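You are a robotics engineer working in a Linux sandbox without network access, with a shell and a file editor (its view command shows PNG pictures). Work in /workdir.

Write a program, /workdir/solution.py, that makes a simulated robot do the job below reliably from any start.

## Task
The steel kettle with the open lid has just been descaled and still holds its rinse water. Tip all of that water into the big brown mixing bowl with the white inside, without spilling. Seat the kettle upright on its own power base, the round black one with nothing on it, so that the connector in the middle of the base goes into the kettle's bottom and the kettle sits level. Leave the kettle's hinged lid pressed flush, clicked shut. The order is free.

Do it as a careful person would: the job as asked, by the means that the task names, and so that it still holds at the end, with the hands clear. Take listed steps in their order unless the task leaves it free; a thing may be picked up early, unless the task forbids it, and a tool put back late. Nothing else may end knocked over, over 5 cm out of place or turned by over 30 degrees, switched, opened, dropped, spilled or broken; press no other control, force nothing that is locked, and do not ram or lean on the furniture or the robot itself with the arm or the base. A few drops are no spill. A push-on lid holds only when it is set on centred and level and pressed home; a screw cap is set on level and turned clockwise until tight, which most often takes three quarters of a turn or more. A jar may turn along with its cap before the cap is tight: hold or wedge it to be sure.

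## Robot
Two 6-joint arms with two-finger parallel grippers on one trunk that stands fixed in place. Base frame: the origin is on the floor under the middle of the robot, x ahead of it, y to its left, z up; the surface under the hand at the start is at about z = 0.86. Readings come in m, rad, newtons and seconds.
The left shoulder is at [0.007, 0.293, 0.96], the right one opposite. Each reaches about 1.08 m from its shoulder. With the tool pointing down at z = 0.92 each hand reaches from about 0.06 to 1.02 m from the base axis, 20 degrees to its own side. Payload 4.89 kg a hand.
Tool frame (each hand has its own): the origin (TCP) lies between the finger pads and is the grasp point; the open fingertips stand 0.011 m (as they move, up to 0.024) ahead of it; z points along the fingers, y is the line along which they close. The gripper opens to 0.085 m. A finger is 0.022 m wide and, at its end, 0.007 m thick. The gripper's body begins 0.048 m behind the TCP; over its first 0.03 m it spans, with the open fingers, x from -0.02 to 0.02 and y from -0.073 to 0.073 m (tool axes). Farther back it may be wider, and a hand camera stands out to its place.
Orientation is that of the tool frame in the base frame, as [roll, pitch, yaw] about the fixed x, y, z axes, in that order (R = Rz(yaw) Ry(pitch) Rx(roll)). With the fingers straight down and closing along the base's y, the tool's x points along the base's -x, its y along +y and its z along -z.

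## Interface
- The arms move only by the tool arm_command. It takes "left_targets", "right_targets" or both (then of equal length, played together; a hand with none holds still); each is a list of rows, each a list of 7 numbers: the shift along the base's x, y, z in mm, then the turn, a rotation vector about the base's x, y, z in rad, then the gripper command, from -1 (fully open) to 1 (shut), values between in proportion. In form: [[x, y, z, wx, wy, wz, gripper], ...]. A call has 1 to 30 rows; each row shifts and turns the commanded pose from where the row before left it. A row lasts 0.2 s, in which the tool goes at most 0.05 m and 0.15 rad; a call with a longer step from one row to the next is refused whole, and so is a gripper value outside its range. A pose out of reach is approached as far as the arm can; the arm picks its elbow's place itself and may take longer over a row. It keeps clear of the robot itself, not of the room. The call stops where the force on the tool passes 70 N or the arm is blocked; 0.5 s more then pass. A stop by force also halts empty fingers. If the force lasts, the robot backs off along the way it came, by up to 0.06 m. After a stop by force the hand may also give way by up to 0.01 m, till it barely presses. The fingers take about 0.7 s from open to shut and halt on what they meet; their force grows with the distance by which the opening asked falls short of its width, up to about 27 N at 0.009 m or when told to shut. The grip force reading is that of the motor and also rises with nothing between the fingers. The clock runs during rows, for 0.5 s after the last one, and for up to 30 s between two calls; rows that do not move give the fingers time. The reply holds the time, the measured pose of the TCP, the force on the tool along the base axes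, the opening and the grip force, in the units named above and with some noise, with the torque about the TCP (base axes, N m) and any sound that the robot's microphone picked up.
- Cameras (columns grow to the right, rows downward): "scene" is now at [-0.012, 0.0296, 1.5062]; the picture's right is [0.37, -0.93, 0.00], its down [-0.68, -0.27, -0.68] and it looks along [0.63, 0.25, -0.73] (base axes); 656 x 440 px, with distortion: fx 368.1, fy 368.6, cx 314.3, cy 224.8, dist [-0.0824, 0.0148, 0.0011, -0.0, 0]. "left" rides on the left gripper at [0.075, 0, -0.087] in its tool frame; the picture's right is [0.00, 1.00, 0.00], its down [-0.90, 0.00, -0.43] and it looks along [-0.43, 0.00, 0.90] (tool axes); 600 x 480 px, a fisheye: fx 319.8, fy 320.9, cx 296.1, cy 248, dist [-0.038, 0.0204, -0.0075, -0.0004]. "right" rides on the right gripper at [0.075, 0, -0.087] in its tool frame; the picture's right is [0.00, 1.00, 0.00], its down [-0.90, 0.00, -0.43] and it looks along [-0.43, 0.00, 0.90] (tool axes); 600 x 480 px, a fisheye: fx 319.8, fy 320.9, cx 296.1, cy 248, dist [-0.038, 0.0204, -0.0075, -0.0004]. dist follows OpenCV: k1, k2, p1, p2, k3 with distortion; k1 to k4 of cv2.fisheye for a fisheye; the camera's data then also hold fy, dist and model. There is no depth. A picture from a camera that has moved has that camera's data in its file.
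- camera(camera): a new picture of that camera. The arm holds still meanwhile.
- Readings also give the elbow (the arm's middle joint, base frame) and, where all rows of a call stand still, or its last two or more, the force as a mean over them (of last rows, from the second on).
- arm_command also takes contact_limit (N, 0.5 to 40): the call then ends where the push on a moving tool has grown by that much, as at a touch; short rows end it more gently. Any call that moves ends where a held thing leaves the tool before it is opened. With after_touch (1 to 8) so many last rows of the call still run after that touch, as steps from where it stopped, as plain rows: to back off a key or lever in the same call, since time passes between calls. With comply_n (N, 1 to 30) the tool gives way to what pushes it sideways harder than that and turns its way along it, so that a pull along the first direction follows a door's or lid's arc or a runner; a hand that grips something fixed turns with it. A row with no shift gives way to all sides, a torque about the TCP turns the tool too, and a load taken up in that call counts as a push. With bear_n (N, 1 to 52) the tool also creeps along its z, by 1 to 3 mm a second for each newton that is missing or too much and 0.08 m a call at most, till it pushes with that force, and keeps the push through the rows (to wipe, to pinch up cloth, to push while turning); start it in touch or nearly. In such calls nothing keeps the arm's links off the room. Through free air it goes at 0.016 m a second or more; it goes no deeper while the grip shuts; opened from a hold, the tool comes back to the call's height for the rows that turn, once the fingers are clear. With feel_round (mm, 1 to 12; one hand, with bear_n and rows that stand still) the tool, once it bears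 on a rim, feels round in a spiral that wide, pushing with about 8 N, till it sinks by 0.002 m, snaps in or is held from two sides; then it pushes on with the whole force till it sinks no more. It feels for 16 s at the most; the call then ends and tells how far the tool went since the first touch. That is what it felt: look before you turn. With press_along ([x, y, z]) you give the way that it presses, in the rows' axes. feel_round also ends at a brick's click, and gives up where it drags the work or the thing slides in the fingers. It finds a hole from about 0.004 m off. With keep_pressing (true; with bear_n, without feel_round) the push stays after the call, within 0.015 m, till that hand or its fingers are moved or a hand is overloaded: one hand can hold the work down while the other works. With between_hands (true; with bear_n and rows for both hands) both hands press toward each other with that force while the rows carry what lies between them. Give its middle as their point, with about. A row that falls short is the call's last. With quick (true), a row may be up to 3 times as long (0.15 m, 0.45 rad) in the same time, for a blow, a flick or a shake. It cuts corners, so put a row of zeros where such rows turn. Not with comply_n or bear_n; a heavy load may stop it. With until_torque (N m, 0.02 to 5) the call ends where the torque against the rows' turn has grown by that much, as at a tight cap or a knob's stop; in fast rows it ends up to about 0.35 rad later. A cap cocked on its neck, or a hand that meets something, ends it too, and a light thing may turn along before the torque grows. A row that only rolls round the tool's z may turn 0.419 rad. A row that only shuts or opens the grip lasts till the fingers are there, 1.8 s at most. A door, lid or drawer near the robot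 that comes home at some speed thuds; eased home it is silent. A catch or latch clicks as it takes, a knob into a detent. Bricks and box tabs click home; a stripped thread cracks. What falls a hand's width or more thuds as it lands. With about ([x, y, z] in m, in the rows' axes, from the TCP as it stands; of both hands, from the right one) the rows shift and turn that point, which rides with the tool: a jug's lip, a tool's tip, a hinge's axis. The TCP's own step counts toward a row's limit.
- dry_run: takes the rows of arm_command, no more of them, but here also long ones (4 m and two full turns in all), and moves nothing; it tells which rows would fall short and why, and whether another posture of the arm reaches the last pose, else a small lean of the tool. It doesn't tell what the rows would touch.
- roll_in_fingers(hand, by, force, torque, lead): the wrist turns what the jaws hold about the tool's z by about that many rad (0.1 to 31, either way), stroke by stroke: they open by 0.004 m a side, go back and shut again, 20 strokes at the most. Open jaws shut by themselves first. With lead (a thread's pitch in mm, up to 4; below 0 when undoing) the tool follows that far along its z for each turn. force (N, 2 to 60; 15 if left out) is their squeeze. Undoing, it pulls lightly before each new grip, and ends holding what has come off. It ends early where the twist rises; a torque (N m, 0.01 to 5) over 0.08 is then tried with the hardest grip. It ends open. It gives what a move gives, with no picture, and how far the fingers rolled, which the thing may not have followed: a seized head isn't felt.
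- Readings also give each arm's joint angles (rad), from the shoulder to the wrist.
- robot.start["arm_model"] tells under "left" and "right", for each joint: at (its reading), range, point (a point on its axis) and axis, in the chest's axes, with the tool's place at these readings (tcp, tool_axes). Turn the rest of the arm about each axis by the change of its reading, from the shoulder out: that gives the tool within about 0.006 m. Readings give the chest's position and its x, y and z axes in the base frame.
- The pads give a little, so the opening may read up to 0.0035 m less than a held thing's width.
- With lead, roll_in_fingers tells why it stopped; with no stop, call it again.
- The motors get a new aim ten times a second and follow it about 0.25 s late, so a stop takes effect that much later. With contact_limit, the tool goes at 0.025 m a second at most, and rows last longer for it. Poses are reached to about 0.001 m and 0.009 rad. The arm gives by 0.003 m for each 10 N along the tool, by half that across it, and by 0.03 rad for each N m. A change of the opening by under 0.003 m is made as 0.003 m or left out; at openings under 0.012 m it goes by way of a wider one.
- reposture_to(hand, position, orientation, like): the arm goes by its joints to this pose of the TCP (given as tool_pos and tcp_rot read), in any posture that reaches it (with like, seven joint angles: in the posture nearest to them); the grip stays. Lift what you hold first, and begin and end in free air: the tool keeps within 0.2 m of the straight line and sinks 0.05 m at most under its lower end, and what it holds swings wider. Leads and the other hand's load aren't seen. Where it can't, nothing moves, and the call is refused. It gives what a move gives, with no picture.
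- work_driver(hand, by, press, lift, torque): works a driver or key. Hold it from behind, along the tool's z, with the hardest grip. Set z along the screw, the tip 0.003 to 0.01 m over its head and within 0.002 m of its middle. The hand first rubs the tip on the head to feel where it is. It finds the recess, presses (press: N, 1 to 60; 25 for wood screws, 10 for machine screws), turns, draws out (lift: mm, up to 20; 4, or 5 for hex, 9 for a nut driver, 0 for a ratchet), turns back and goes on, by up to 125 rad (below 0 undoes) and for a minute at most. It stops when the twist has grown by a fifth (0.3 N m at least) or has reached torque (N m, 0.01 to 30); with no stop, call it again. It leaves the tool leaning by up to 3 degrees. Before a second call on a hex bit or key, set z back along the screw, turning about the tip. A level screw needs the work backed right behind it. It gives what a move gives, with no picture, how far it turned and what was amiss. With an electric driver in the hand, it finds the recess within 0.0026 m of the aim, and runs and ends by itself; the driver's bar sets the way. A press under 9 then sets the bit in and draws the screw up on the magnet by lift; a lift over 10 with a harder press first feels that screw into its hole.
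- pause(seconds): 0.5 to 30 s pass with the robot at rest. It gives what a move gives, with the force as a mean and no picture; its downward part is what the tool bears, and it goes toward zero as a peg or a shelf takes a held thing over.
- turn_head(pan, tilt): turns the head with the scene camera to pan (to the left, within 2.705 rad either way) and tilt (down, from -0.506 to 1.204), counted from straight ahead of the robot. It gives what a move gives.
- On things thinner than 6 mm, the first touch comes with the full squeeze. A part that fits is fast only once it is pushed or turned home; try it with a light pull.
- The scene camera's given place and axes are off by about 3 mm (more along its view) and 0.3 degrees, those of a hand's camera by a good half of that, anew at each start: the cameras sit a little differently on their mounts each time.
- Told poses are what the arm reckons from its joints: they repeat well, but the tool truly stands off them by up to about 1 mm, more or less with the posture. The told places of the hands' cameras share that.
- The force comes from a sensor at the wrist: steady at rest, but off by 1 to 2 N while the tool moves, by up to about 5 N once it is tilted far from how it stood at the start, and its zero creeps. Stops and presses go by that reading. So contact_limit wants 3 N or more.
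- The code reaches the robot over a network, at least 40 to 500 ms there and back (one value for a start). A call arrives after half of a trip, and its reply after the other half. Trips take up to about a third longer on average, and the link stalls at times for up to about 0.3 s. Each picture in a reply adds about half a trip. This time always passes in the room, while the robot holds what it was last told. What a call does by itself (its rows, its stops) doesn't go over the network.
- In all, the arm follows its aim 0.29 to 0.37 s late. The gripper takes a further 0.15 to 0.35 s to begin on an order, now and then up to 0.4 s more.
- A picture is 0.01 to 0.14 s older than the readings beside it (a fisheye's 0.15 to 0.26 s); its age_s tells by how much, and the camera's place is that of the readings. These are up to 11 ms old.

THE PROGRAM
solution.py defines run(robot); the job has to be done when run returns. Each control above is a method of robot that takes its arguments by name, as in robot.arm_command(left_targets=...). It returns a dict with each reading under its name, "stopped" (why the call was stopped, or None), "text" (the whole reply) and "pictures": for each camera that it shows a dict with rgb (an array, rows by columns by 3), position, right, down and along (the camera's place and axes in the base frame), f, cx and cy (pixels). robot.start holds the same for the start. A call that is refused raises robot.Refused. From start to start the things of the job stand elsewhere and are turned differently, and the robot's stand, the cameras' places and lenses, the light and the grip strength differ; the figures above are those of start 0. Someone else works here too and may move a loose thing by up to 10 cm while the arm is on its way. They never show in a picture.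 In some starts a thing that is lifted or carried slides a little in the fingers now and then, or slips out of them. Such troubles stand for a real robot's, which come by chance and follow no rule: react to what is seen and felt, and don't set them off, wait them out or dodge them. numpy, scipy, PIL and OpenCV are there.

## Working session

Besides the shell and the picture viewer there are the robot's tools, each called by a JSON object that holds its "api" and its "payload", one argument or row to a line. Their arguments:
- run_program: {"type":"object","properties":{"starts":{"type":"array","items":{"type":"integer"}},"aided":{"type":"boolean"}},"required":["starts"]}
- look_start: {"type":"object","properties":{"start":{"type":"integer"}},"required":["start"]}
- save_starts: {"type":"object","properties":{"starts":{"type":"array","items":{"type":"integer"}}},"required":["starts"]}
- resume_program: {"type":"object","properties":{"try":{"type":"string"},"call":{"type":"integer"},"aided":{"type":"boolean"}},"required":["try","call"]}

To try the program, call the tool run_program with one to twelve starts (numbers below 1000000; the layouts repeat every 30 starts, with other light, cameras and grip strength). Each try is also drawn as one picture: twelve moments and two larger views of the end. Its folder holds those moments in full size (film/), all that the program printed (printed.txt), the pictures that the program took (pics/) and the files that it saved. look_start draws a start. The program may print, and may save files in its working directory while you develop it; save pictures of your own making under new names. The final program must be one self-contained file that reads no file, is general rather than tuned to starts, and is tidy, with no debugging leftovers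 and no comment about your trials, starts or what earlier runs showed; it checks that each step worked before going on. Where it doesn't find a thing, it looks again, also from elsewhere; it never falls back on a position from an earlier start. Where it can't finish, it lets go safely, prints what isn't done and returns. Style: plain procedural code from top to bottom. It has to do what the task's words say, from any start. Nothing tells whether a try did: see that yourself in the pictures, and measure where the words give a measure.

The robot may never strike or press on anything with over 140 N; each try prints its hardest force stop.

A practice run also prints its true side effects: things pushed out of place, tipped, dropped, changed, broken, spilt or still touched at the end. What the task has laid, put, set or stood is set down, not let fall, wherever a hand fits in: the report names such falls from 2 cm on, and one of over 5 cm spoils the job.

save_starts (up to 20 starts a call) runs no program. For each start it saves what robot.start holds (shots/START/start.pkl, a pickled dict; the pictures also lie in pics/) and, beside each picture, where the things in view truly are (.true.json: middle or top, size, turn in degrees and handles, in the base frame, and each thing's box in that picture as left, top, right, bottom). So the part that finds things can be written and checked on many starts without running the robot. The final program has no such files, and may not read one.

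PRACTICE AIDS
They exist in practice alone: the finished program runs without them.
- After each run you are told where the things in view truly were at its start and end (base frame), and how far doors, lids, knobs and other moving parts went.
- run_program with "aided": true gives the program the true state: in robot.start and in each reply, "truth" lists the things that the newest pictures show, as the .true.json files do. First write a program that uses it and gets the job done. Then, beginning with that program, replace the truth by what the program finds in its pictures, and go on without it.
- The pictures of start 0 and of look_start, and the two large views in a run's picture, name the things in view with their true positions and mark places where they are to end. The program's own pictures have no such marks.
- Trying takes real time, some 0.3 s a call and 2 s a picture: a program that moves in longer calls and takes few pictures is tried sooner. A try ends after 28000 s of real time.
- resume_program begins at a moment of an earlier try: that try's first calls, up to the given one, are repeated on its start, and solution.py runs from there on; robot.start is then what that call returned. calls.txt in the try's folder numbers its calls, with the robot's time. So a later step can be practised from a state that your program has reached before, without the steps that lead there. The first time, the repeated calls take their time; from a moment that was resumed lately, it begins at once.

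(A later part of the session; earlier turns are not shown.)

```bash
cd /workdir/runs; for s in 1 3 5; do echo "=========== $s"; cut -c1-230 013_start$s/printed.txt; done
```

```text
=========== 1
#01 [6] t=18 find kettle [487. -49.] yaw 91.0 q 0.81 true [0.49, -0.082, 0.97]
#02 [10] t=33 kettle right q 0.81 moved [ 2.6  0.9 -0.7] err [-0.5  1.5 -0.  -0.   0.   0.3] lid 81.8
    lid 82.0 q 0.93
#03 [13] t=37 kettle right q 0.80 moved [ 0.5 -0.9 -0.4] err [-0.1  0.6 -0.  -0.   0.  -0.2] lid 81.8
  [17] t=52 play:444<move:459<shut_lid:636 right [0.4902, -0.0386, 1.1124] F [0.1, -2.2, 0.4] o 0.0235 stopped in row 13 (right hand): the force on the tool changed by as much as was asked; the commanded pose now  ['heard: click']
#04 [21] t=60 kettle right q 0.92 moved [-0.1  3.3 -2.8] err [ 0.2  1.6  0.2  0.1 -0.2 -3.4] lid -0.0
    lid 70.0 q 0.59
Trying to shut the lid: the lid has not caught.
#05 [29] t=81 find kettle [488. -47.] yaw 90.9 q 0.85 true [0.49, -0.08, 0.97]
#06 [33] t=95 kettle right q 0.49 moved [ 1.3  2.5 -4.4] err [-0.2  3.4  0.2  0.1 -0.2 -3.9] lid -0.0
    lid 0.0 q 0.46
#07 [36] t=101 kettle right q 0.36 moved [0. 0. 0.] err [-0.2  3.4  0.2  0.1 -0.2 -3.9] lid -0.0
Trying to shut the lid: the kettle is not where it was.
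#08 [45] t=123 find kettle [488. -47.] yaw 91.0 q 0.85 true [0.49, -0.08, 0.97]
#09 [48] t=127 find bowl [499. 302.] yaw 0.0 q 0.94 true [0.499, 0.303, 0.91]
#10 [51] t=135 kettle left q 0.66 moved [-0.7 -3.   0.3] err [-2.2 -2.   0.2  0.1 -0.2  0.8] lid -0.0
#11 [54] t=140 kettle left q 0.77 moved [ 2.4  0.9 -1. ] err [ 0.2 -1.1  0.2  0.1 -0.2 -0.2] lid -0.0
#12 [57] t=146 kettle left q 0.61 moved [-0.5 -0.2  0.5] err [-0.2 -1.3  0.2  0.1 -0.2  0.3] lid -0.0
#13 [61] t=156 hold left q 0.73 slip [ 0.5  2.6  0.9  0.5 -0.4 -0.6] at [491.9 -37.4 913.6] tilt 23.4 err [ 1.1 -3.2 -1.6 -0.9  0.3 -0.8] o 0.024 44.3 Fz -11.3
#14 [66] t=176 hold left q 0.72 slip [ 0.8  1.8  0.9  0.8 -0.6 -0.5] at [303.7 190.4 989.2] tilt 34.8 err [-3.  -2.4 -0.6 -0.3  1.  -1.1] o 0.0235 43.8 Fz -12.4
#15 [68] t=178 bowl fisheye [498.4 305.8] q 0.90 true [0.499, 0.303, 0.91]
#16 [71] t=183 hold left q 0.68 slip [ 1.5  1.2  3.1 -0.6 -2.1 -0.5] at [277.3 170.9 993.3] tilt 53.6 err [-0.  -3.5 -0.5 -0.8 -0.7 -0. ] o 0.0235 43.9 Fz -12.7
    weigh 13.10 t=204 empty_kettle:693
    weigh 13.00 t=207 empty_kettle:695
#17 [84] t=238 hold left q 0.74 slip [ 0.4  2.4  1.6  0.5 -1.  -0.4] at [486.4 -50.1 891.1] tilt 1.5 err [ 1.6 -2.8 -3.2 -1.2  0.4 -0.8] o 0.0235 43.5 Fz -8.9
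    weigh 8.60 t=242 put_back:606<empty_kettle:701
  [87] t=245 play:444<move:459<lower:589 left [0.4886, -0.1748, 1.0024] F [-2.0, -1.1, -6.9] o 0.0235 stopped in row 10 (left hand): the force on the tool changed by as much as was asked; the commanded pose now l []
    weigh 0.10 t=249 put_back:609<empty_kettle:701
#18 [94] t=261 find kettle [486. -48.] yaw 91.5 q 0.85 true [0.489, -0.081, 0.97]
#19 [97] t=265 find base [ 756. -271.] yaw 0.0 q 0.81 true [0.76, -0.275, 0.877]
#20 [101] t=279 base fisheye [ 758.8 -275.4] q 0.96 true [0.76, -0.275, 0.871]
#21 [104] t=283 base radial [ 756.  -270.8] q 0.84 true [0.76, -0.275, 0.871]
#22 [108] t=293 kettle right q 0.72 moved [-0.5 -2.6 -0.1] err [-2.9 -1.9  0.1  0.1  0.1  0.8] lid -0.0
#23 [111] t=298 kettle right q 0.79 moved [ 1.4  0.5 -0.6] err [-1.5 -1.4  0.1  0.1  0.1  0.2] lid -0.0
#24 [114] t=305 kettle right q 0.59 moved [-0.3 -0.4  0.4] err [-1.8 -1.8  0.1  0.1  0.1  0.6] lid -0.0
#25 [118] t=312 hold right q 0.72 slip [ 0.5  1.8  0.9  1.1 -0.3 -0.9] at [487.  -47.7 921.7] tilt 1.5 err [ 0.6 -2.6 -3.  -1.1  0.7 -0.9] o 0.024 43.8 Fz -8.1
#26 [121] t=320 hold right q 0.68 slip [ 0.6  1.4  2.7  0.3 -1.2 -0.3] at [ 758.1 -272.5  911.9] tilt 1.2 err [ 1.1 -0.8 -2.8 -0.3  0.  -0.4] o 0.024 44.4 Fz -8.4
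#27 [124] t=324 base radial [ 760.2 -273. ] q 0.63 true [0.76, -0.275, 0.871]
#28 [126] t=326 hold right q 0.65 slip [ 0.7  1.7  3.   0.2 -1.2 -0.3] at [ 758.9 -275.2  895. ] tilt 0.4 err [ 0.9 -0.3 -2.6 -0.1 -0.1  0. ] o 0.024 43.5 Fz -7.4
  [127] t=331 play:444<move:459<lower:589 right [0.779, -0.3995, 1.0193] F [-2.4, 0.7, -5.8] o 0.024 stopped in row 15 (right hand): the force on the tool changed by as much as was asked; the commanded pose now  []
#29 [129] t=332 hold right q 0.62 slip [ 1.1  1.8  4.  -0.2 -1.7 -0.6] at [ 761.7 -274.4  873.2] tilt 0.5 err [ 2.8  0.3 -2.8  0.3 -0.5 -0.5] o 0.024 44.2 Fz -6.4
#30 [133] t=339 kettle right q 0.54 moved [-3.5 -1.9  0.1] err [-1.  -1.2  0.6  0.1 -0.2  0.1] lid -0.0
Not done: shut the lid
=========== 3
#01 [6] t=17 find kettle [489. -98.] yaw 90.5 q 0.75 true [0.49, -0.133, 0.97]
#02 [10] t=30 kettle right q 0.82 moved [-1.3 -1.3  0.1] err [-2.2  1.2  0.   0.  -0.   0.7] lid 81.8
    lid 82.0 q 0.92
#03 [13] t=33 kettle right q 0.81 moved [ 0.9 -0.6 -0.6] err [-1.3  0.5  0.   0.  -0.   0.1] lid 81.8
  [17] t=47 play:444<move:459<shut_lid:636 right [0.4883, -0.0887, 1.1125] F [-0.7, -3.6, -0.4] o 0.0236 stopped in row 14 (right hand): the force on the tool changed by as much as was asked; the commanded pose now  ['heard: click
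#04 [21] t=55 kettle right q 0.84 moved [-3.   3.5  0.1] err [-2.2  0.6  0.3  0.2 -0.2 -0.1] lid -0.0
    lid 64.0 q 0.53
Trying to shut the lid: the lid has not caught.
#05 [29] t=74 find kettle [487. -94.] yaw 90.9 q 0.83 true [0.489, -0.129, 0.97]
#06 [33] t=87 kettle right q 0.45 moved [-1.2 -0.5 -3.2] err [-2.2  2.5  0.3  0.2 -0.2 -2.5] lid -0.0
    lid 0.0 q 0.49
#07 [36] t=91 kettle right q 0.46 moved [ 1.2 -1.2 -9.1] err [ -1.    1.3   0.3   0.2  -0.3 -11.6] lid -0.0
  [40] t=101 play:444<move:459<shut_lid:636 right [0.4892, -0.0845, 1.113] F [-1.6, 3.6, 2.9] o 0.0236 stopped in row 8 (right hand): the force on the tool changed by as much as was asked; the commanded pose now l []
#08 [44] t=110 kettle right q 0.81 moved [-0.3  0.4 -0.8] err [ -1.7   0.5   0.3   0.1  -0.3 -11.7] lid -0.0
    lid 0.0 q 0.30
#09 [49] t=123 find kettle [488. -93.] yaw 90.1 q 0.84 true [0.489, -0.128, 0.97]
#10 [52] t=126 find bowl [520. 270.] yaw 0.0 q 0.97 true [0.518, 0.272, 0.91]
#11 [55] t=133 kettle left q 0.71 moved [-1.7 -5.8 -0.2] err [-2.6 -3.1  0.3  0.2 -0.3  0.5] lid -0.0
#12 [58] t=137 kettle left q 0.72 moved [ 1.4  0.3 -0.2] err [-1.2 -2.8  0.3  0.2 -0.3  0.3] lid -0.0
#13 [61] t=144 kettle left q 0.62 moved [-0.   0.1  0.1] err [-1.2 -2.7  0.3  0.2 -0.3  0.3] lid -0.0
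#14 [65] t=152 hold left q 0.75 slip [1.  1.7 1.7 1.5 3.2 0.4] at [ 484.  -100.2  910.3] tilt 27.2 err [ 0.  -4.6 -1.5 -1.   0.5 -1.1] o 0.026 25.5 Fz -9.5
#15 [70] t=171 hold left q 0.72 slip [ 2.3  2.8  2.8  1.6 -0.2  0.4] at [328.4 173.4 990.1] tilt 31.8 err [-4.  -3.4 -0.4 -0.1  1.  -0.7] o 0.024 26.3 Fz -9.9
#16 [72] t=173 bowl fisheye [514.1 272. ] q 0.88 true [0.518, 0.272, 0.91]
#17 [75] t=177 hold left q 0.68 slip [ 2.7  1.8  5.8 -0.1 -2.2  0.3] at [294.8 151.1 991.4] tilt 52.9 err [-0.  -5.  -1.1 -0.5 -1.1  0.6] o 0.0236 25.7 Fz -10.1
    weigh 7.40 t=197 empty_kettle:693
    weigh 7.60 t=200 empty_kettle:695
#18 [88] t=229 hold left q 0.76 slip [ 2.   1.4  2.9  1.5 -0.6 -0. ] at [ 482.2 -103.   890.6] tilt 2.3 err [ 0.  -3.5 -2.7 -0.7  0.7 -0.8] o 0.024 26.1 Fz -6.7
    weigh 6.70 t=233 put_back:606<empty_kettle:701
  [91] t=236 play:444<move:459<lower:589 left [0.4856, -0.2224, 1.004] F [1.7, 1.6, -5.5] o 0.024 stopped in row 11 (left hand): the force on the tool changed by as much as was asked; the commanded pose now l []
    weigh -2.10 t=240 put_back:609<empty_kettle:701
#19 [98] t=251 find kettle [485. -94.] yaw 90.9 q 0.85 true [0.487, -0.128, 0.97]
#20 [101] t=254 find base [ 758. -320.] yaw 0.0 q 0.82 true [0.76, -0.325, 0.877]
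#21 [105] t=267 base fisheye [ 759.2 -326.9] q 0.81 true [0.76, -0.325, 0.871]
#22 [108] t=270 base radial [ 757.9 -321.9] q 0.82 true [0.76, -0.325, 0.871]
#23 [112] t=280 kettle right q 0.72 moved [-0.6 -6.  -0.1] err [-1.7 -3.8  0.  -0.  -0.2  0.7] lid -0.0
#24 [115] t=284 kettle right q 0.80 moved [ 1.3  1.  -0.8] err [-0.4 -2.8  0.  -0.  -0.2 -0.1] lid -0.0
#25 [118] t=290 kettle right q 0.61 moved [-0.1 -0.   0.5] err [-0.5 -2.8  0.  -0.  -0.2  0.4] lid -0.0
#26 [122] t=297 hold right q 0.69 slip [ 1.   3.   1.2  1.2  0.1 -0.6] at [485.9 -98.9 920.5] tilt 1.5 err [ 2.  -2.7 -3.5 -0.9  0.7 -1. ] o 0.024 25.1 Fz -8.4
#27 [125] t=304 hold right q 0.67 slip [ 1.7  2.8  2.9  0.7 -0.8  1. ] at [ 757.7 -326.   910.6] tilt 1.0 err [ 1.6 -0.6 -2.6  0.1 -0.2  0.3] o 0.0244 26.1 Fz -8.0
#28 [128] t=307 base radial [ 761.8 -324.2] q 0.62 true [0.76, -0.325, 0.871]
#29 [130] t=309 hold right q 0.69 slip [ 1.9  2.6  2.7  0.5 -1.   1.3] at [ 758.2 -326.9  895.8] tilt 0.4 err [ 1.  -0.8 -2.2  0.4 -0.2  0.4] o 0.0244 25.2 Fz -7.8
  [131] t=313 play:444<move:459<lower:589 right [0.7773, -0.45, 1.0193] F [0.2, -1.2, -4.4] o 0.0244 stopped in row 15 (right hand): the force on the tool changed by as much as was asked; the commanded pose now  []
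#30 [133] t=314 hold right q 0.67 slip [ 2.3  2.7  3.4  0.  -1.2  0.6] at [ 761.8 -325.7  873.7] tilt 0.7 err [ 4.   0.1 -2.2  0.5 -0.9 -0.5] o 0.0244 25.9 Fz -6.7
#31 [137] t=321 kettle right q 0.56 moved [-2.7 -2.9 -0.5] err [ 0.8 -3.2  0.6  0.1 -0.2 -0.5] lid -0.0
Done.
=========== 5
#01 [6] t=17 find kettle [542.  -3.] yaw 90.4 q 0.88 true [0.54, -0.033, 0.97]
#02 [10] t=30 kettle right q 0.80 moved [-1.8  3.  -0.6] err [-0.1  0.2  0.   0.  -0.  -0.1] lid 81.8
    lid 82.0 q 0.93
#03 [13] t=33 kettle right q 0.73 moved [0.1 0.3 0.1] err [ 0.   0.5  0.   0.  -0.  -0. ] lid 81.8
  [17] t=47 play:444<move:459<shut_lid:636 right [0.5399, 0.0107, 1.1125] F [-0.1, -2.5, -0.1] o 0.0234 stopped in row 14 (right hand): the force on the tool changed by as much as was asked; the commanded pose now  ['heard: click'
#04 [21] t=54 kettle right q 0.88 moved [-0.6 -0.2 -0.7] err [ 0.4 -1.2  0.  -0.  -0.2 -1. ] lid -0.0
    lid 0.0 q 0.41
#05 [26] t=68 find kettle [542.  -2.] yaw 90.2 q 0.90 true [0.54, -0.031, 0.97]
#06 [29] t=71 find bowl [550. 415.] yaw 0.0 q 0.90 true [0.543, 0.417, 0.91]
#07 [32] t=78 kettle left q 0.74 moved [-3.7  0.8  0.5] err [-0.6 -2.5  0.  -0.  -0.2  0.5] lid -0.0
#08 [35] t=81 kettle left q 0.65 moved [ 1.2  0.8 -0.1] err [ 0.5 -1.7  0.  -0.  -0.2  0.4] lid -0.0
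#09 [38] t=87 kettle left q 0.61 moved [ 0.6 -0.3 -0.4] err [ 1.1 -1.9  0.  -0.  -0.2  0.1] lid -0.0
#10 [42] t=96 hold left q 0.73 slip [0.7 1.3 1.  1.4 4.  0. ] at [538.   -5.1 909.3] tilt 28.2 err [ 1.6 -4.3 -0.8 -1.3  0.3 -1.3] o 0.0262 20.0 Fz -10.2
#11 [47] t=116 hold left q 0.82 slip [ 1.8 -1.6  8.3  1.9  1.5  0.2] at [387.7 262.1 985.5] tilt 33.0 err [-1.4 -3.3 -0.8 -0.6  0.8 -1.1] o 0.0252 19.7 Fz -8.8
#12 [49] t=117 bowl fisheye [541.3 413.1] q 0.70 true [0.543, 0.417, 0.91]
#13 [52] t=122 hold left q 0.79 slip [ 2.4 -1.   8.5  1.5 -0.9 -0.1] at [373.2 238.4 992.6] tilt 52.1 err [-1.9 -3.1  0.9 -0.8  0.6 -1.1] o 0.0234 20.4 Fz -8.4
    weigh 4.90 t=141 empty_kettle:693
    weigh 4.90 t=144 empty_kettle:695
#14 [64] t=172 hold left q 0.81 slip [ 2.4 -2.5 13.8  3.9  4.1  1. ] at [530.1 -14.8 874.9] tilt 5.2 err [ 2.1 -2.7 -2.5 -1.1  0.4 -0.7] o 0.0269 19.1 Fz -7.3
    weigh 6.80 t=177 put_back:606<empty_kettle:701
  [67] t=180 play:444<move:459<lower:589 left [0.5434, -0.1239, 1.0171] F [0.3, 0.1, -5.3] o 0.0276 stopped in row 10 (left hand): the force on the tool changed by as much as was asked; the commanded pose now l []
    weigh -2.90 t=184 put_back:609<empty_kettle:701
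Trying to empty the kettle: the kettle still holds water.
#15 [77] t=200 find kettle [533.  -3.] yaw 93.1 q 0.90 true [0.533, -0.033, 0.97]
#16 [80] t=204 find bowl [550. 415.] yaw 0.0 q 0.90 true [0.543, 0.417, 0.91]
#17 [83] t=210 kettle left q 0.74 moved [-3.3  0.7  0.5] err [-0.9 -2.2  0.1  0.1  0.1  0.3] lid -0.0
#18 [86] t=214 kettle left q 0.73 moved [ 1.3  0.9 -0.7] err [ 0.4 -1.3  0.1  0.1  0.1 -0.4] lid -0.0
#19 [89] t=220 kettle left q 0.62 moved [ 0.4 -0.3  0.2] err [ 0.8 -1.6  0.1  0.1  0.1 -0.2] lid -0.0
#20 [93] t=228 hold left q 0.73 slip [1.  2.2 0.2 1.1 1.  0.1] at [531.2   2.3 912.3] tilt 25.3 err [ 2.4 -3.9 -0.6 -1.2  0.2 -1.1] o 0.0248 20.4 Fz -7.6
#21 [98] t=248 hold left q 0.78 slip [ 1.3  0.9  5.7  1.3 -0.5 -0.3] at [389.7 260.6 986.6] tilt 33.7 err [-1.4 -2.7 -0.3 -0.4  0.8 -0.7] o 0.0234 20.3 Fz -6.6
#22 [100] t=249 bowl fisheye [541.4 412.8] q 0.70 true [0.543, 0.417, 0.91]
#23 [103] t=253 hold left q 0.77 slip [ 1.6  1.4  5.5  1.1 -1.   0.1] at [366.8 236.1 994.2] tilt 54.0 err [-1.  -2.1  0.9 -0.4  0.7 -0.7] o 0.0234 21.2 Fz -5.6
    weigh 4.50 t=272 empty_kettle:693
    weigh 4.60 t=275 empty_kettle:695
#24 [115] t=304 hold left q 0.81 slip [ 1.9 -3.6  9.   3.7  6.2  0.8] at [521.1 -24.2 872.1] tilt 7.5 err [ 1.8 -2.8 -2.  -1.1  0.7 -1. ] o 0.028 18.4 Fz -6.3
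    weigh 6.70 t=309 put_back:606<empty_kettle:701
  [118] t=311 play:444<move:459<lower:589 left [0.5423, -0.1257, 1.0119] F [0.0, 0.9, -5.9] o 0.0287 stopped in row 10 (left hand): the force on the tool changed by as much as was asked; the commanded pose now l []
    weigh -2.20 t=315 put_back:609<empty_kettle:701
#25 [125] t=326 find kettle [524.  -6.] yaw 97.0 q 0.88 true [0.526, -0.036, 0.97]
#26 [128] t=329 find base [ 816. -229.] yaw 0.0 q 0.85 true [0.81, -0.225, 0.877]
#27 [132] t=343 base fisheye [ 810.4 -226. ] q 0.98 true [0.81, -0.225, 0.871]
#28 [135] t=346 base radial [ 817.9 -230.6] q 0.88 true [0.81, -0.225, 0.871]
#29 [139] t=355 kettle right q 0.73 moved [-4.1  0.7  0.9] err [-1.7 -2.   0.1  0.1 -0.1  1.1] lid -0.0
#30 [142] t=359 kettle right q 0.67 moved [ 0.8  0.6 -0.5] err [-0.9 -1.4  0.1  0.1 -0.1  0.6] lid -0.0
#31 [145] t=365 kettle right q 0.63 moved [ 0.5 -0.6 -0.2] err [-0.5 -2.   0.1  0.1 -0.1  0.4] lid -0.0
#32 [149] t=372 hold right q 0.77 slip [0.4 0.5 1.5 3.1 6.7 0.4] at [516.5 -22.5 905.8] tilt 7.0 err [ 2.  -2.9 -2.9 -1.3  0.3 -0.9] o 0.028 20.9 Fz -10.5
#33 [152] t=381 hold right q 0.73 slip [1.1 0.6 3.9 6.1 9.7 3.5] at [ 798.1 -237.3  901.8] tilt 4.2 err [ 1.  -1.4 -3.  -0.4 -0.2  0.3] o 0.0301 20.4 Fz -10.2
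#34 [155] t=384 base radial [ 818.2 -230.7] q 0.64 true [0.81, -0.225, 0.871]
#35 [157] t=385 hold right q 0.70 slip [ 1.4  0.5  4.   7.7 10.   5.3] at [ 802.2 -228.6  893.8] tilt 1.5 err [ 1.4 -0.8 -2.5 -0.  -0.3  0.3] o 0.0304 21.2 Fz -10.0
#36 [159] t=387 hold right q 0.72 slip [ 1.4  0.5  3.9  7.8 10.1  5.3] at [ 801.9 -228.7  893.8] tilt 1.6 err [ 1.8 -1.1 -2.6 -0.2 -0.2  0. ] o 0.0304 20.7 Fz -10.0
#37 [162] t=389 base radial [ 818.3 -230.7] q 0.65 true [0.81, -0.225, 0.871]
#38 [164] t=391 hold right q 0.72 slip [ 1.6  0.5  3.6  8.9 10.2  6.5] at [ 805.9 -227.5  895.4] tilt 0.9 err [ 1.  -1.6 -2.6 -0.3 -0.2  0.4] o 0.0304 20.9 Fz -10.2
#39 [166] t=392 hold right q 0.72 slip [ 1.7  0.5  3.5  8.9 10.2  6.6] at [ 805.7 -227.6  895.4] tilt 0.9 err [ 0.8 -1.7 -2.6 -0.4 -0.1  0.5] o 0.0304 20.9 Fz -10.2
#40 [169] t=395 base radial [ 818.2 -230.8] q 0.64 true [0.81, -0.225, 0.871]
#41 [171] t=396 hold right q 0.67 slip [ 1.4  0.3  4.1  9.1 10.2  7.1] at [ 808.1 -226.1  893.4] tilt 0.2 err [ 1.  -1.6 -2.6 -0.3 -0.2  0.1] o 0.0304 21.2 Fz -9.9
  [172] t=400 play:444<move:459<lower:589 right [0.8304, -0.3489, 1.0206] F [2.5, 2.2, -7.6] o 0.0308 stopped in row 14 (right hand): the force on the tool changed by as much as was asked; the commanded pose now  []
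#42 [174] t=401 hold right q 0.69 slip [ 1.   0.7  4.4  9.3 10.2  7.1] at [ 809.3 -225.4  873.9] tilt 0.4 err [ 1.6 -1.2 -3.  -0.3 -0.3  0. ] o 0.0308 20.3 Fz -8.2
#43 [178] t=407 kettle right q 0.60 moved [-1.3 -1.5  0.2] err [ 0.5 -2.   0.5 -0.  -0.1 -0.4] lid -0.0
Done.
```

```bash
cd /workdir/runs; for s in 15 19; do echo "=========== $s"; cut -c1-260 013_start$s/printed.txt | tail -n +6; done
```

```text
=========== 15
#04 [21] t=52 kettle right q 0.81 moved [0.3 4.6 1.6] err [ 0.5  2.2  0.3  0.2 -0.3  2.1] lid -0.0
    lid 0.0 q 0.38
#05 [26] t=64 find kettle [442. -94.] yaw 90.1 q 0.86 true [0.44, -0.128, 0.97]
#06 [29] t=66 find bowl [480. 346.] yaw 0.0 q 0.97 true [0.476, 0.345, 0.91]
#07 [32] t=72 kettle left q 0.75 moved [-2.6 -0.1  0.1] err [-0.4  1.3  0.3  0.2 -0.3  0.7] lid -0.0
#08 [35] t=76 kettle left q 0.70 moved [ 0.9 -0.7 -0.1] err [ 0.5  0.7  0.3  0.2 -0.3  0.7] lid -0.0
  [36] t=81 play:444<move:459<go:466 left [0.4403, -0.2213, 1.0031] F [1.3, 1.1, 0.1] o 0.0419  ['the left forearm leant on something, up to 7 N']
#09 [38] t=82 kettle left q 0.62 moved [ 2.5 -0.  -1.2] err [ 0.5 -0.7 -0.2 -0.2 -0.1  0.1] lid -0.0
  [39] t=85 play:444<set_fingers:472<take_kettle:572 left [0.4401, -0.2215, 1.0031] F [1.5, 1.4, 2.5] o 0.024  ['the left forearm leant on something, up to 5 N']
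#10 [42] t=90 hold left q 0.84 slip [ 3.3  8.1 28.   7.4 -0.7 -5.4] at [ 440.9 -100.3  888.7] tilt 24.9 err [ 1.5 -2.9 -1.5 -1.2  0.6 -1. ] o 0.0237 39.1 Fz -8.8
#11 [47] t=110 hold left q 0.82 slip [ 3.4  6.5 29.1  8.  -1.  -5. ] at [297.  225.7 990.2] tilt 33.8 err [-1.5 -2.2 -1.8 -0.5  0.9 -1. ] o 0.0237 38.5 Fz -8.5
#12 [49] t=111 bowl fisheye [475.5 346.5] q 0.94 true [0.476, 0.345, 0.91]
  [50] t=114 play:444<move:459<carry:580 left [0.3222, 0.243, 1.1935] F [4.1, -0.1, -7.3] o 0.0237  ['the left upper arm leant on something, up to 6 N']
#13 [52] t=115 hold left q 0.74 slip [  3.2   7.2  27.5  14.5  -0.6 -11.6] at [267.5 202.  995. ] tilt 54.6 err [-1.2 -1.2  0.2 -0.5  0.6 -0.5] o 0.0237 38.8 Fz -8.1
  [53] t=122 play:444<move:459<carry:580 left [0.3758, 0.2816, 1.1948] F [3.2, -1.1, -8.9] o 0.024  ['the left upper arm leant on something, up to 5 N']
    weigh 6.50 t=135 empty_kettle:693
    weigh 6.70 t=137 empty_kettle:695
  [58] t=144 play:444<move:459<carry:580 left [0.3161, 0.2362, 1.1963] F [21.5, -7.3, 13.0] o 0.0237  ['the left upper arm leant on something, up to 28 N']
  [59] t=146 play:444<move:459<carry:580 left [0.2944, 0.2191, 1.2056] F [22.2, -13.1, 19.2] o 0.0237  ['the left upper arm leant on something, up to 38 N', 'hardest press of base, trunk or arm so far: 38 N']
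  [60] t=152 play:444<move:459<go:466 right [0.1654, -0.741, 1.2487] F [1.5, 0.0, 0.2] o 0.0422  ['the left upper arm leant on something, up to 35 N', 'hardest press of base, trunk or arm so far: 38 N']
  [61] t=156 play:444<move:459<go:466 right [-0.3411, -0.7596, 1.2201] F [1.0, 0.2, 0.5] o 0.0422  ['the left upper arm leant on something, up to 35 N', 'hardest press of base, trunk or arm so far: 38 N']
  [62] t=157 play:444<move:459<carry:580 left [0.2927, 0.2111, 1.1991] F [8.7, -6.8, 3.9] o 0.024  ["left hand out of reach, approached as far as the arm can: row 2 (row 2: the arm would meet the robot's body; short by 0.006 m and 0.017 rad)", 'the left upper 
  [63] t=158 play:444<move:459<carry:580 left [0.2926, 0.2107, 1.1994] F [8.2, -7.9, 3.6] o 0.024  ["left hand out of reach, approached as far as the arm can: row 1 (row 1: the arm would meet the robot's body; short by 0.019 m and 0.052 rad)", 'the left upper 
Trying to empty the kettle: the kettle did not get where it was to go.
  [64] t=160 play:444<set_fingers:472<withdraw:760 right [-0.3415, -0.7601, 1.22] F [0.6, 0.2, 1.0] o 0.0422  ['the left upper arm leant on something, up to 14 N', 'hardest press of base, trunk or arm so far: 41 N']
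  [65] t=161 play:444<move:459<carry:580 left [0.2937, 0.2115, 1.2006] F [2.1, -1.5, -5.6] o 0.024  ["left hand out of reach, approached as far as the arm can: row 2 (row 2: the arm would meet the robot's body; short by 0.007 m and 0.017 rad)", 'the left upper
  [66] t=162 play:444<move:459<carry:580 left [0.2946, 0.2116, 1.2003] F [1.9, -2.2, -5.4] o 0.024  ["left hand out of reach, approached as far as the arm can: row 1 (row 1: the arm would meet the robot's body; short by 0.019 m and 0.052 rad)", 'hardest press 
Traceback (most recent call last):
  File "solution.py", line 779, in run
    step(job)
    ~~~~^^^^^
  File "solution.py", line 701, in empty_kettle
    weight = put_back(job, "left")
  File "solution.py", line 602, in put_back
    carry(job, hand, [*job.way_back[::-1], above] if gap(held, above)[0] > 0.04 else [above])
    ~~~~~^^^^^^^^^^^^^^^^^^^^^^^^^^^^^^^^^^^^^^^^^^^^^^^^^^^^^^^^^^^^^^^^^^^^^^^^^^^^^^^^^^^^
  File "solution.py", line 584, in carry
    raise Trouble("the kettle did not get where it was to go")
<run_path>.Trouble: the kettle did not get where it was to go

During handling of the above exception, another exception occurred:

Traceback (most recent call last):
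  File "solution.py", line 876, in run
    _run(_Robot(robot))
    ~~~~^^^^^^^^^^^^^^^
  File "solution.py", line 783, in run
    withdraw(job)
    ~~~~~~~~^^^^^
  File "solution.py", line 763, in withdraw
    put_back(job, job.carrier)
    ~~~~~~~~^^^^^^^^^^^^^^^^^^
  File "solution.py", line 602, in put_back
    carry(job, hand, [*job.way_back[::-1], above] if gap(held, above)[0] > 0.04 else [above])
    ~~~~~^^^^^^^^^^^^^^^^^^^^^^^^^^^^^^^^^^^^^^^^^^^^^^^^^^^^^^^^^^^^^^^^^^^^^^^^^^^^^^^^^^^^
  File "solution.py", line 584, in carry
    raise Trouble("the kettle did not get where it was to go")
<run_path>.Trouble: the kettle did not get where it was to go
=========== 19
#04 [21] t=54 kettle right q 0.86 moved [0.1 1.6 2.4] err [-0.1 -0.4 -0.  -0.   0.   2.3] lid -0.0
    lid 0.0 q 0.29
#05 [26] t=66 find kettle [436. -45.] yaw 90.5 q 0.86 true [0.44, -0.08, 0.97]
#06 [29] t=69 find bowl [450. 398.] yaw 0.0 q 0.96 true [0.452, 0.394, 0.91]
#07 [32] t=75 kettle left q 0.71 moved [ 1.4 -7.6  0.1] err [-2.8 -4.4 -0.  -0.   0.   0.6] lid -0.0
#08 [35] t=79 kettle left q 0.74 moved [ 1.4  1.2 -0.6] err [-1.3 -3.2 -0.  -0.   0.  -0. ] lid -0.0
#09 [38] t=84 kettle left q 0.63 moved [-0.2  0.2  0.7] err [-1.8 -3.5 -0.2 -0.2 -0.   0.9] lid -0.0
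#10 [42] t=92 hold left q 0.72 slip [ 1.6  1.5  3.9  2.1  2.6 -1.1] at [435.9 -52.9 908.2] tilt 26.7 err [ 0.4 -6.1 -1.2 -1.5  0.5 -1.1] o 0.0257 23.6 Fz -15.0
  [43] t=97 play:444<move:459<carry:580 left [0.299, 0.1823, 1.1917] F [3.6, 1.3, -14.7] o 0.0243  ["left hand out of reach, approached as far as the arm can: row 22 (row 22: the arm would meet the robot's body; short by 0.005 m and 0.017 rad)"]
Trying to empty the kettle: the kettle did not get where it was to go.
#11 [47] t=106 hold left q 0.84 slip [ 3.3  1.2 12.5  6.5 10.7  1.4] at [422.7 -76.1 867.3] tilt 8.8 err [-0.1 -5.2 -2.6 -1.5  0.9 -1. ] o 0.0305 23.1 Fz -14.3
    weigh 14.00 t=111 put_back:606<withdraw:763
  [50] t=113 play:444<move:459<lower:589 left [0.4383, -0.174, 1.021] F [0.1, 0.0, -14.0] o 0.0321 stopped in row 7 (left hand): the force on the tool changed by as much as was asked; the commanded pose now li []
    weigh 2.60 t=117 put_back:609<withdraw:763
#12 [59] t=131 find kettle [426. -49.] yaw 94.1 q 0.87 true [0.432, -0.084, 0.97]
#13 [62] t=134 find bowl [450. 398.] yaw 0.0 q 0.96 true [0.452, 0.394, 0.91]
#14 [65] t=140 kettle left q 0.72 moved [ 1.2 -7.5  0.2] err [-2.5 -4.2 -0.1 -0.1 -0.1  0.6] lid -0.0
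#15 [68] t=143 kettle left q 0.73 moved [ 1.8  0.7 -0.4] err [-0.7 -3.5 -0.1 -0.1 -0.1  0.2] lid -0.0
  [69] t=148 play:444<move:459<go:466 left [0.4377, -0.182, 1.0045] F [-0.8, 0.3, -2.9] o 0.0424  ['the left forearm leant on something, up to 9 N']
#16 [71] t=149 kettle left q 0.61 moved [ 3.4  0.8 -0.6] err [-1.7 -2.7  0.3  0.2 -0.3  1.3] lid -0.0
  [72] t=152 play:444<set_fingers:472<take_kettle:572 left [0.4378, -0.1817, 1.0042] F [-0.1, 0.6, 0.1] o 0.0243  ['the left forearm leant on something, up to 9 N']
#17 [75] t=157 hold left q 0.74 slip [ 2.2  3.1  9.4  3.8  1.9 -2.9] at [432.3 -55.9 903.7] tilt 25.9 err [ 0.3 -5.6 -1.4 -1.3  0.6 -1.1] o 0.0248 23.9 Fz -15.1
  [76] t=164 play:444<move:459<carry:580 left [0.3022, 0.1779, 1.1959] F [3.3, 1.3, -13.8] o 0.024  ["left hand out of reach, approached as far as the arm can: row 23 (row 23: the arm would meet the robot's body; short by 0.012 m and 0.035 rad)"]
Trying to empty the kettle: the kettle did not get where it was to go.
#18 [80] t=173 hold left q 0.84 slip [ 3.3  3.  16.2  8.  11.  -0.6] at [419.6 -80.9 867.9] tilt 9.5 err [-0.2 -5.2 -2.5 -1.5  0.9 -0.6] o 0.0305 24.0 Fz -14.0
    weigh 13.40 t=178 put_back:606<withdraw:763
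  [83] t=180 play:444<move:459<lower:589 left [0.436, -0.1766, 1.0214] F [0.5, 1.0, -14.6] o 0.0313 stopped in row 8 (left hand): the force on the tool changed by as much as was asked; the commanded pose now li []
    weigh 2.60 t=183 put_back:609<withdraw:763
#19 [92] t=198 find kettle [420. -50.] yaw 96.7 q 0.85 true [0.428, -0.086, 0.97]
#20 [95] t=200 find base [ 707. -271.] yaw 0.0 q 0.91 true [0.71, -0.275, 0.877]
#21 [99] t=212 base fisheye [ 709.4 -275.9] q 0.81 true [0.71, -0.275, 0.871]
#22 [102] t=215 base radial [ 709.1 -270. ] q 0.93 true [0.71, -0.275, 0.871]
#23 [106] t=224 kettle right q 0.72 moved [ 2.  -6.3  0.4] err [-1.7 -2.6  0.1  0.1 -0.1  0.5] lid -0.0
#24 [109] t=228 kettle right q 0.73 moved [ 1.3  0.8 -0.6] err [-0.4 -1.8  0.1  0.1 -0.1 -0.1] lid -0.0
#25 [112] t=233 kettle right q 0.60 moved [ 0.2 -0.6  0.4] err [-0.2 -2.3  0.1  0.1 -0.1  0.3] lid -0.0
#26 [116] t=240 hold right q 0.76 slip [ 1.   1.3  3.1  4.3 10.5  1.2] at [414.9 -85.8 898.5] tilt 10.8 err [ 1.2 -3.5 -3.2 -1.3  0.6 -0.8] o 0.0305 23.6 Fz -12.2
#27 [119] t=249 hold right q 0.77 slip [ 2.   1.4  4.8  8.8 14.6  4.7] at [ 692.6 -290.9  901.2] tilt 6.1 err [-0.1 -3.1 -3.  -0.9  0.6  0.1] o 0.0332 23.9 Fz -11.9
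#28 [122] t=253 base radial [ 710.3 -270.9] q 0.61 true [0.71, -0.275, 0.871]
#29 [124] t=254 hold right q 0.73 slip [ 1.9  1.2  4.6 11.9 15.1  7.7] at [ 694.6 -281.2  892.6] tilt 2.7 err [-0.  -2.  -2.6 -0.5  0.4  0.2] o 0.0335 23.2 Fz -11.3
#30 [126] t=255 hold right q 0.73 slip [ 1.9  1.2  4.5 12.  15.2  7.7] at [ 694.3 -281.3  892.6] tilt 2.9 err [-0.3 -2.1 -2.6 -0.6  0.6  0.2] o 0.0335 23.9 Fz -11.5
#31 [129] t=258 base radial [ 710.4 -270.8] q 0.63 true [0.71, -0.275, 0.871]
#32 [131] t=259 hold right q 0.69 slip [ 2.   1.3  5.1 13.7 15.4  9.4] at [ 702.  -277.8  894.1] tilt 1.6 err [-0.2 -1.4 -2.5 -0.2  0.3  0.5] o 0.034 24.0 Fz -12.0
#33 [133] t=260 hold right q 0.70 slip [ 2.   1.3  4.9 13.8 15.4  9.5] at [ 701.6 -277.9  894.3] tilt 1.7 err [-0.5 -1.5 -2.3 -0.2  0.4  0.6] o 0.034 23.0 Fz -12.1
#34 [136] t=262 base radial [ 710.4 -270.7] q 0.64 true [0.71, -0.275, 0.871]
#35 [138] t=264 hold right q 0.71 slip [ 2.   1.3  4.5 15.2 15.7 10.3] at [ 703.9 -277.8  894.5] tilt 1.6 err [-0.6 -2.6 -2.  -0.7  0.8 -0.1] o 0.034 23.9 Fz -11.5
Trying to seat the kettle: the kettle does not come to rest on the base.
#36 [141] t=271 hold right q 0.74 slip [ 1.8  1.7  5.1 16.5 17.4 11.1] at [420.6 -61.2 886.5] tilt 1.9 err [ 2.1 -3.1 -3.3 -1.   0.6 -0.9] o 0.0351 24.0 Fz -11.3
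    weigh 11.70 t=273 put_back:606<withdraw:763
  [144] t=276 play:444<move:459<lower:589 right [0.4375, -0.1794, 1.0062] F [0.7, -1.7, -9.9] o 0.0351 stopped in row 11 (right hand): the force on the tool changed by as much as was asked; the commanded pose now  []
    weigh -0.00 t=280 put_back:609<withdraw:763
#37 [154] t=301 find kettle [415. -51.] yaw 98.7 q 0.83 true [0.424, -0.087, 0.97]
#38 [157] t=304 find base [ 708. -271.] yaw 0.0 q 0.92 true [0.71, -0.275, 0.877]
#39 [161] t=316 base fisheye [ 709.2 -275.8] q 0.83 true [0.71, -0.275, 0.871]
#40 [164] t=318 base radial [ 709.1 -269.9] q 0.91 true [0.71, -0.275, 0.871]
#41 [168] t=328 kettle right q 0.75 moved [ 2.1 -6.7  0.4] err [-1.3 -3.   0.1  0.1 -0.2  0.7] lid -0.0
#42 [171] t=331 kettle right q 0.77 moved [ 1.1  0.7 -0.7] err [-0.3 -2.3  0.1  0.1 -0.2 -0.1] lid -0.0
#43 [174] t=337 kettle right q 0.61 moved [ 0.4 -0.2  0.5] err [ 0.1 -2.5  0.1  0.1 -0.2  0.4] lid -0.0
#44 [178] t=343 hold right q 0.77 slip [ 0.9  2.2  2.7  4.  10.6  1.7] at [411.8 -88.5 898.6] tilt 10.8 err [ 0.5 -3.5 -2.6 -1.3  0.7 -0.7] o 0.0305 24.0 Fz -12.2
#45 [181] t=351 hold right q 0.79 slip [ 2.1  2.5  9.4  8.6 14.8  3.9] at [ 694.9 -290.5  896.2] tilt 6.0 err [ 0.5 -1.2 -2.9 -0.1  0.3  0. ] o 0.0335 23.7 Fz -11.5
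#46 [184] t=355 base radial [ 710.4 -270.7] q 0.61 true [0.71, -0.275, 0.871]
#47 [186] t=356 hold right q 0.73 slip [ 2.7  2.7  8.8 12.1 15.6  6.3] at [ 695.4 -280.9  893.8] tilt 3.2 err [ 0.5 -2.3 -3.1 -0.7  0.5 -0.2] o 0.034 23.6 Fz -11.6
#48 [188] t=358 hold right q 0.75 slip [ 2.9  2.6  8.6 12.1 15.5  6.5] at [ 694.9 -281.   894.2] tilt 3.2 err [-0.  -2.3 -2.8 -0.6  0.5 -0. ] o 0.034 23.9 Fz -11.4
#49 [191] t=360 base radial [ 710.4 -270.8] q 0.61 true [0.71, -0.275, 0.871]
#50 [193] t=361 hold right q 0.76 slip [ 3.1  2.6 12.3 14.7 17.6  6.9] at [ 701.5 -283.3  886.6] tilt 3.4 err [ 0.5 -2.3 -2.8 -0.7  0.9 -0.4] o 0.0351 24.0 Fz -11.3
#51 [195] t=362 hold right q 0.76 slip [ 3.2  2.6 11.9 14.9 17.5  7.1] at [ 700.6 -283.6  887. ] tilt 3.6 err [-0.5 -2.6 -2.3 -0.7  1.  -0.1] o 0.0351 23.7 Fz -11.3
#52 [198] t=365 base radial [ 710.4 -270.7] q 0.63 true [0.71, -0.275, 0.871]
#53 [200] t=366 hold right q 0.74 slip [ 2.9  2.7 10.7 18.2 17.9  9.1] at [ 696.6 -279.1  894.5] tilt 3.0 err [-2.6 -3.4 -1.3 -1.3  2.1 -0.6] o 0.0351 23.9 Fz -11.9
Trying to seat the kettle: the kettle does not come to rest on the base.
#54 [203] t=373 hold right q 0.80 slip [ 3.4  2.6 10.7 20.1 18.9 11.7] at [409.3 -63.3 888.8] tilt 2.1 err [-1.5 -3.9 -1.9 -1.2  1.1  0.4] o 0.0356 23.9 Fz -11.9
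    weigh 11.30 t=376 put_back:606<withdraw:763
  [206] t=378 play:444<move:459<lower:589 right [0.4354, -0.1798, 1.0129] F [0.3, -1.3, -9.7] o 0.0359 stopped in row 10 (right hand): the force on the tool changed by as much as was asked; the commanded pose now  []
    weigh 0.40 t=382 put_back:609<withdraw:763
Not done: empty the kettle, seat the kettle
```

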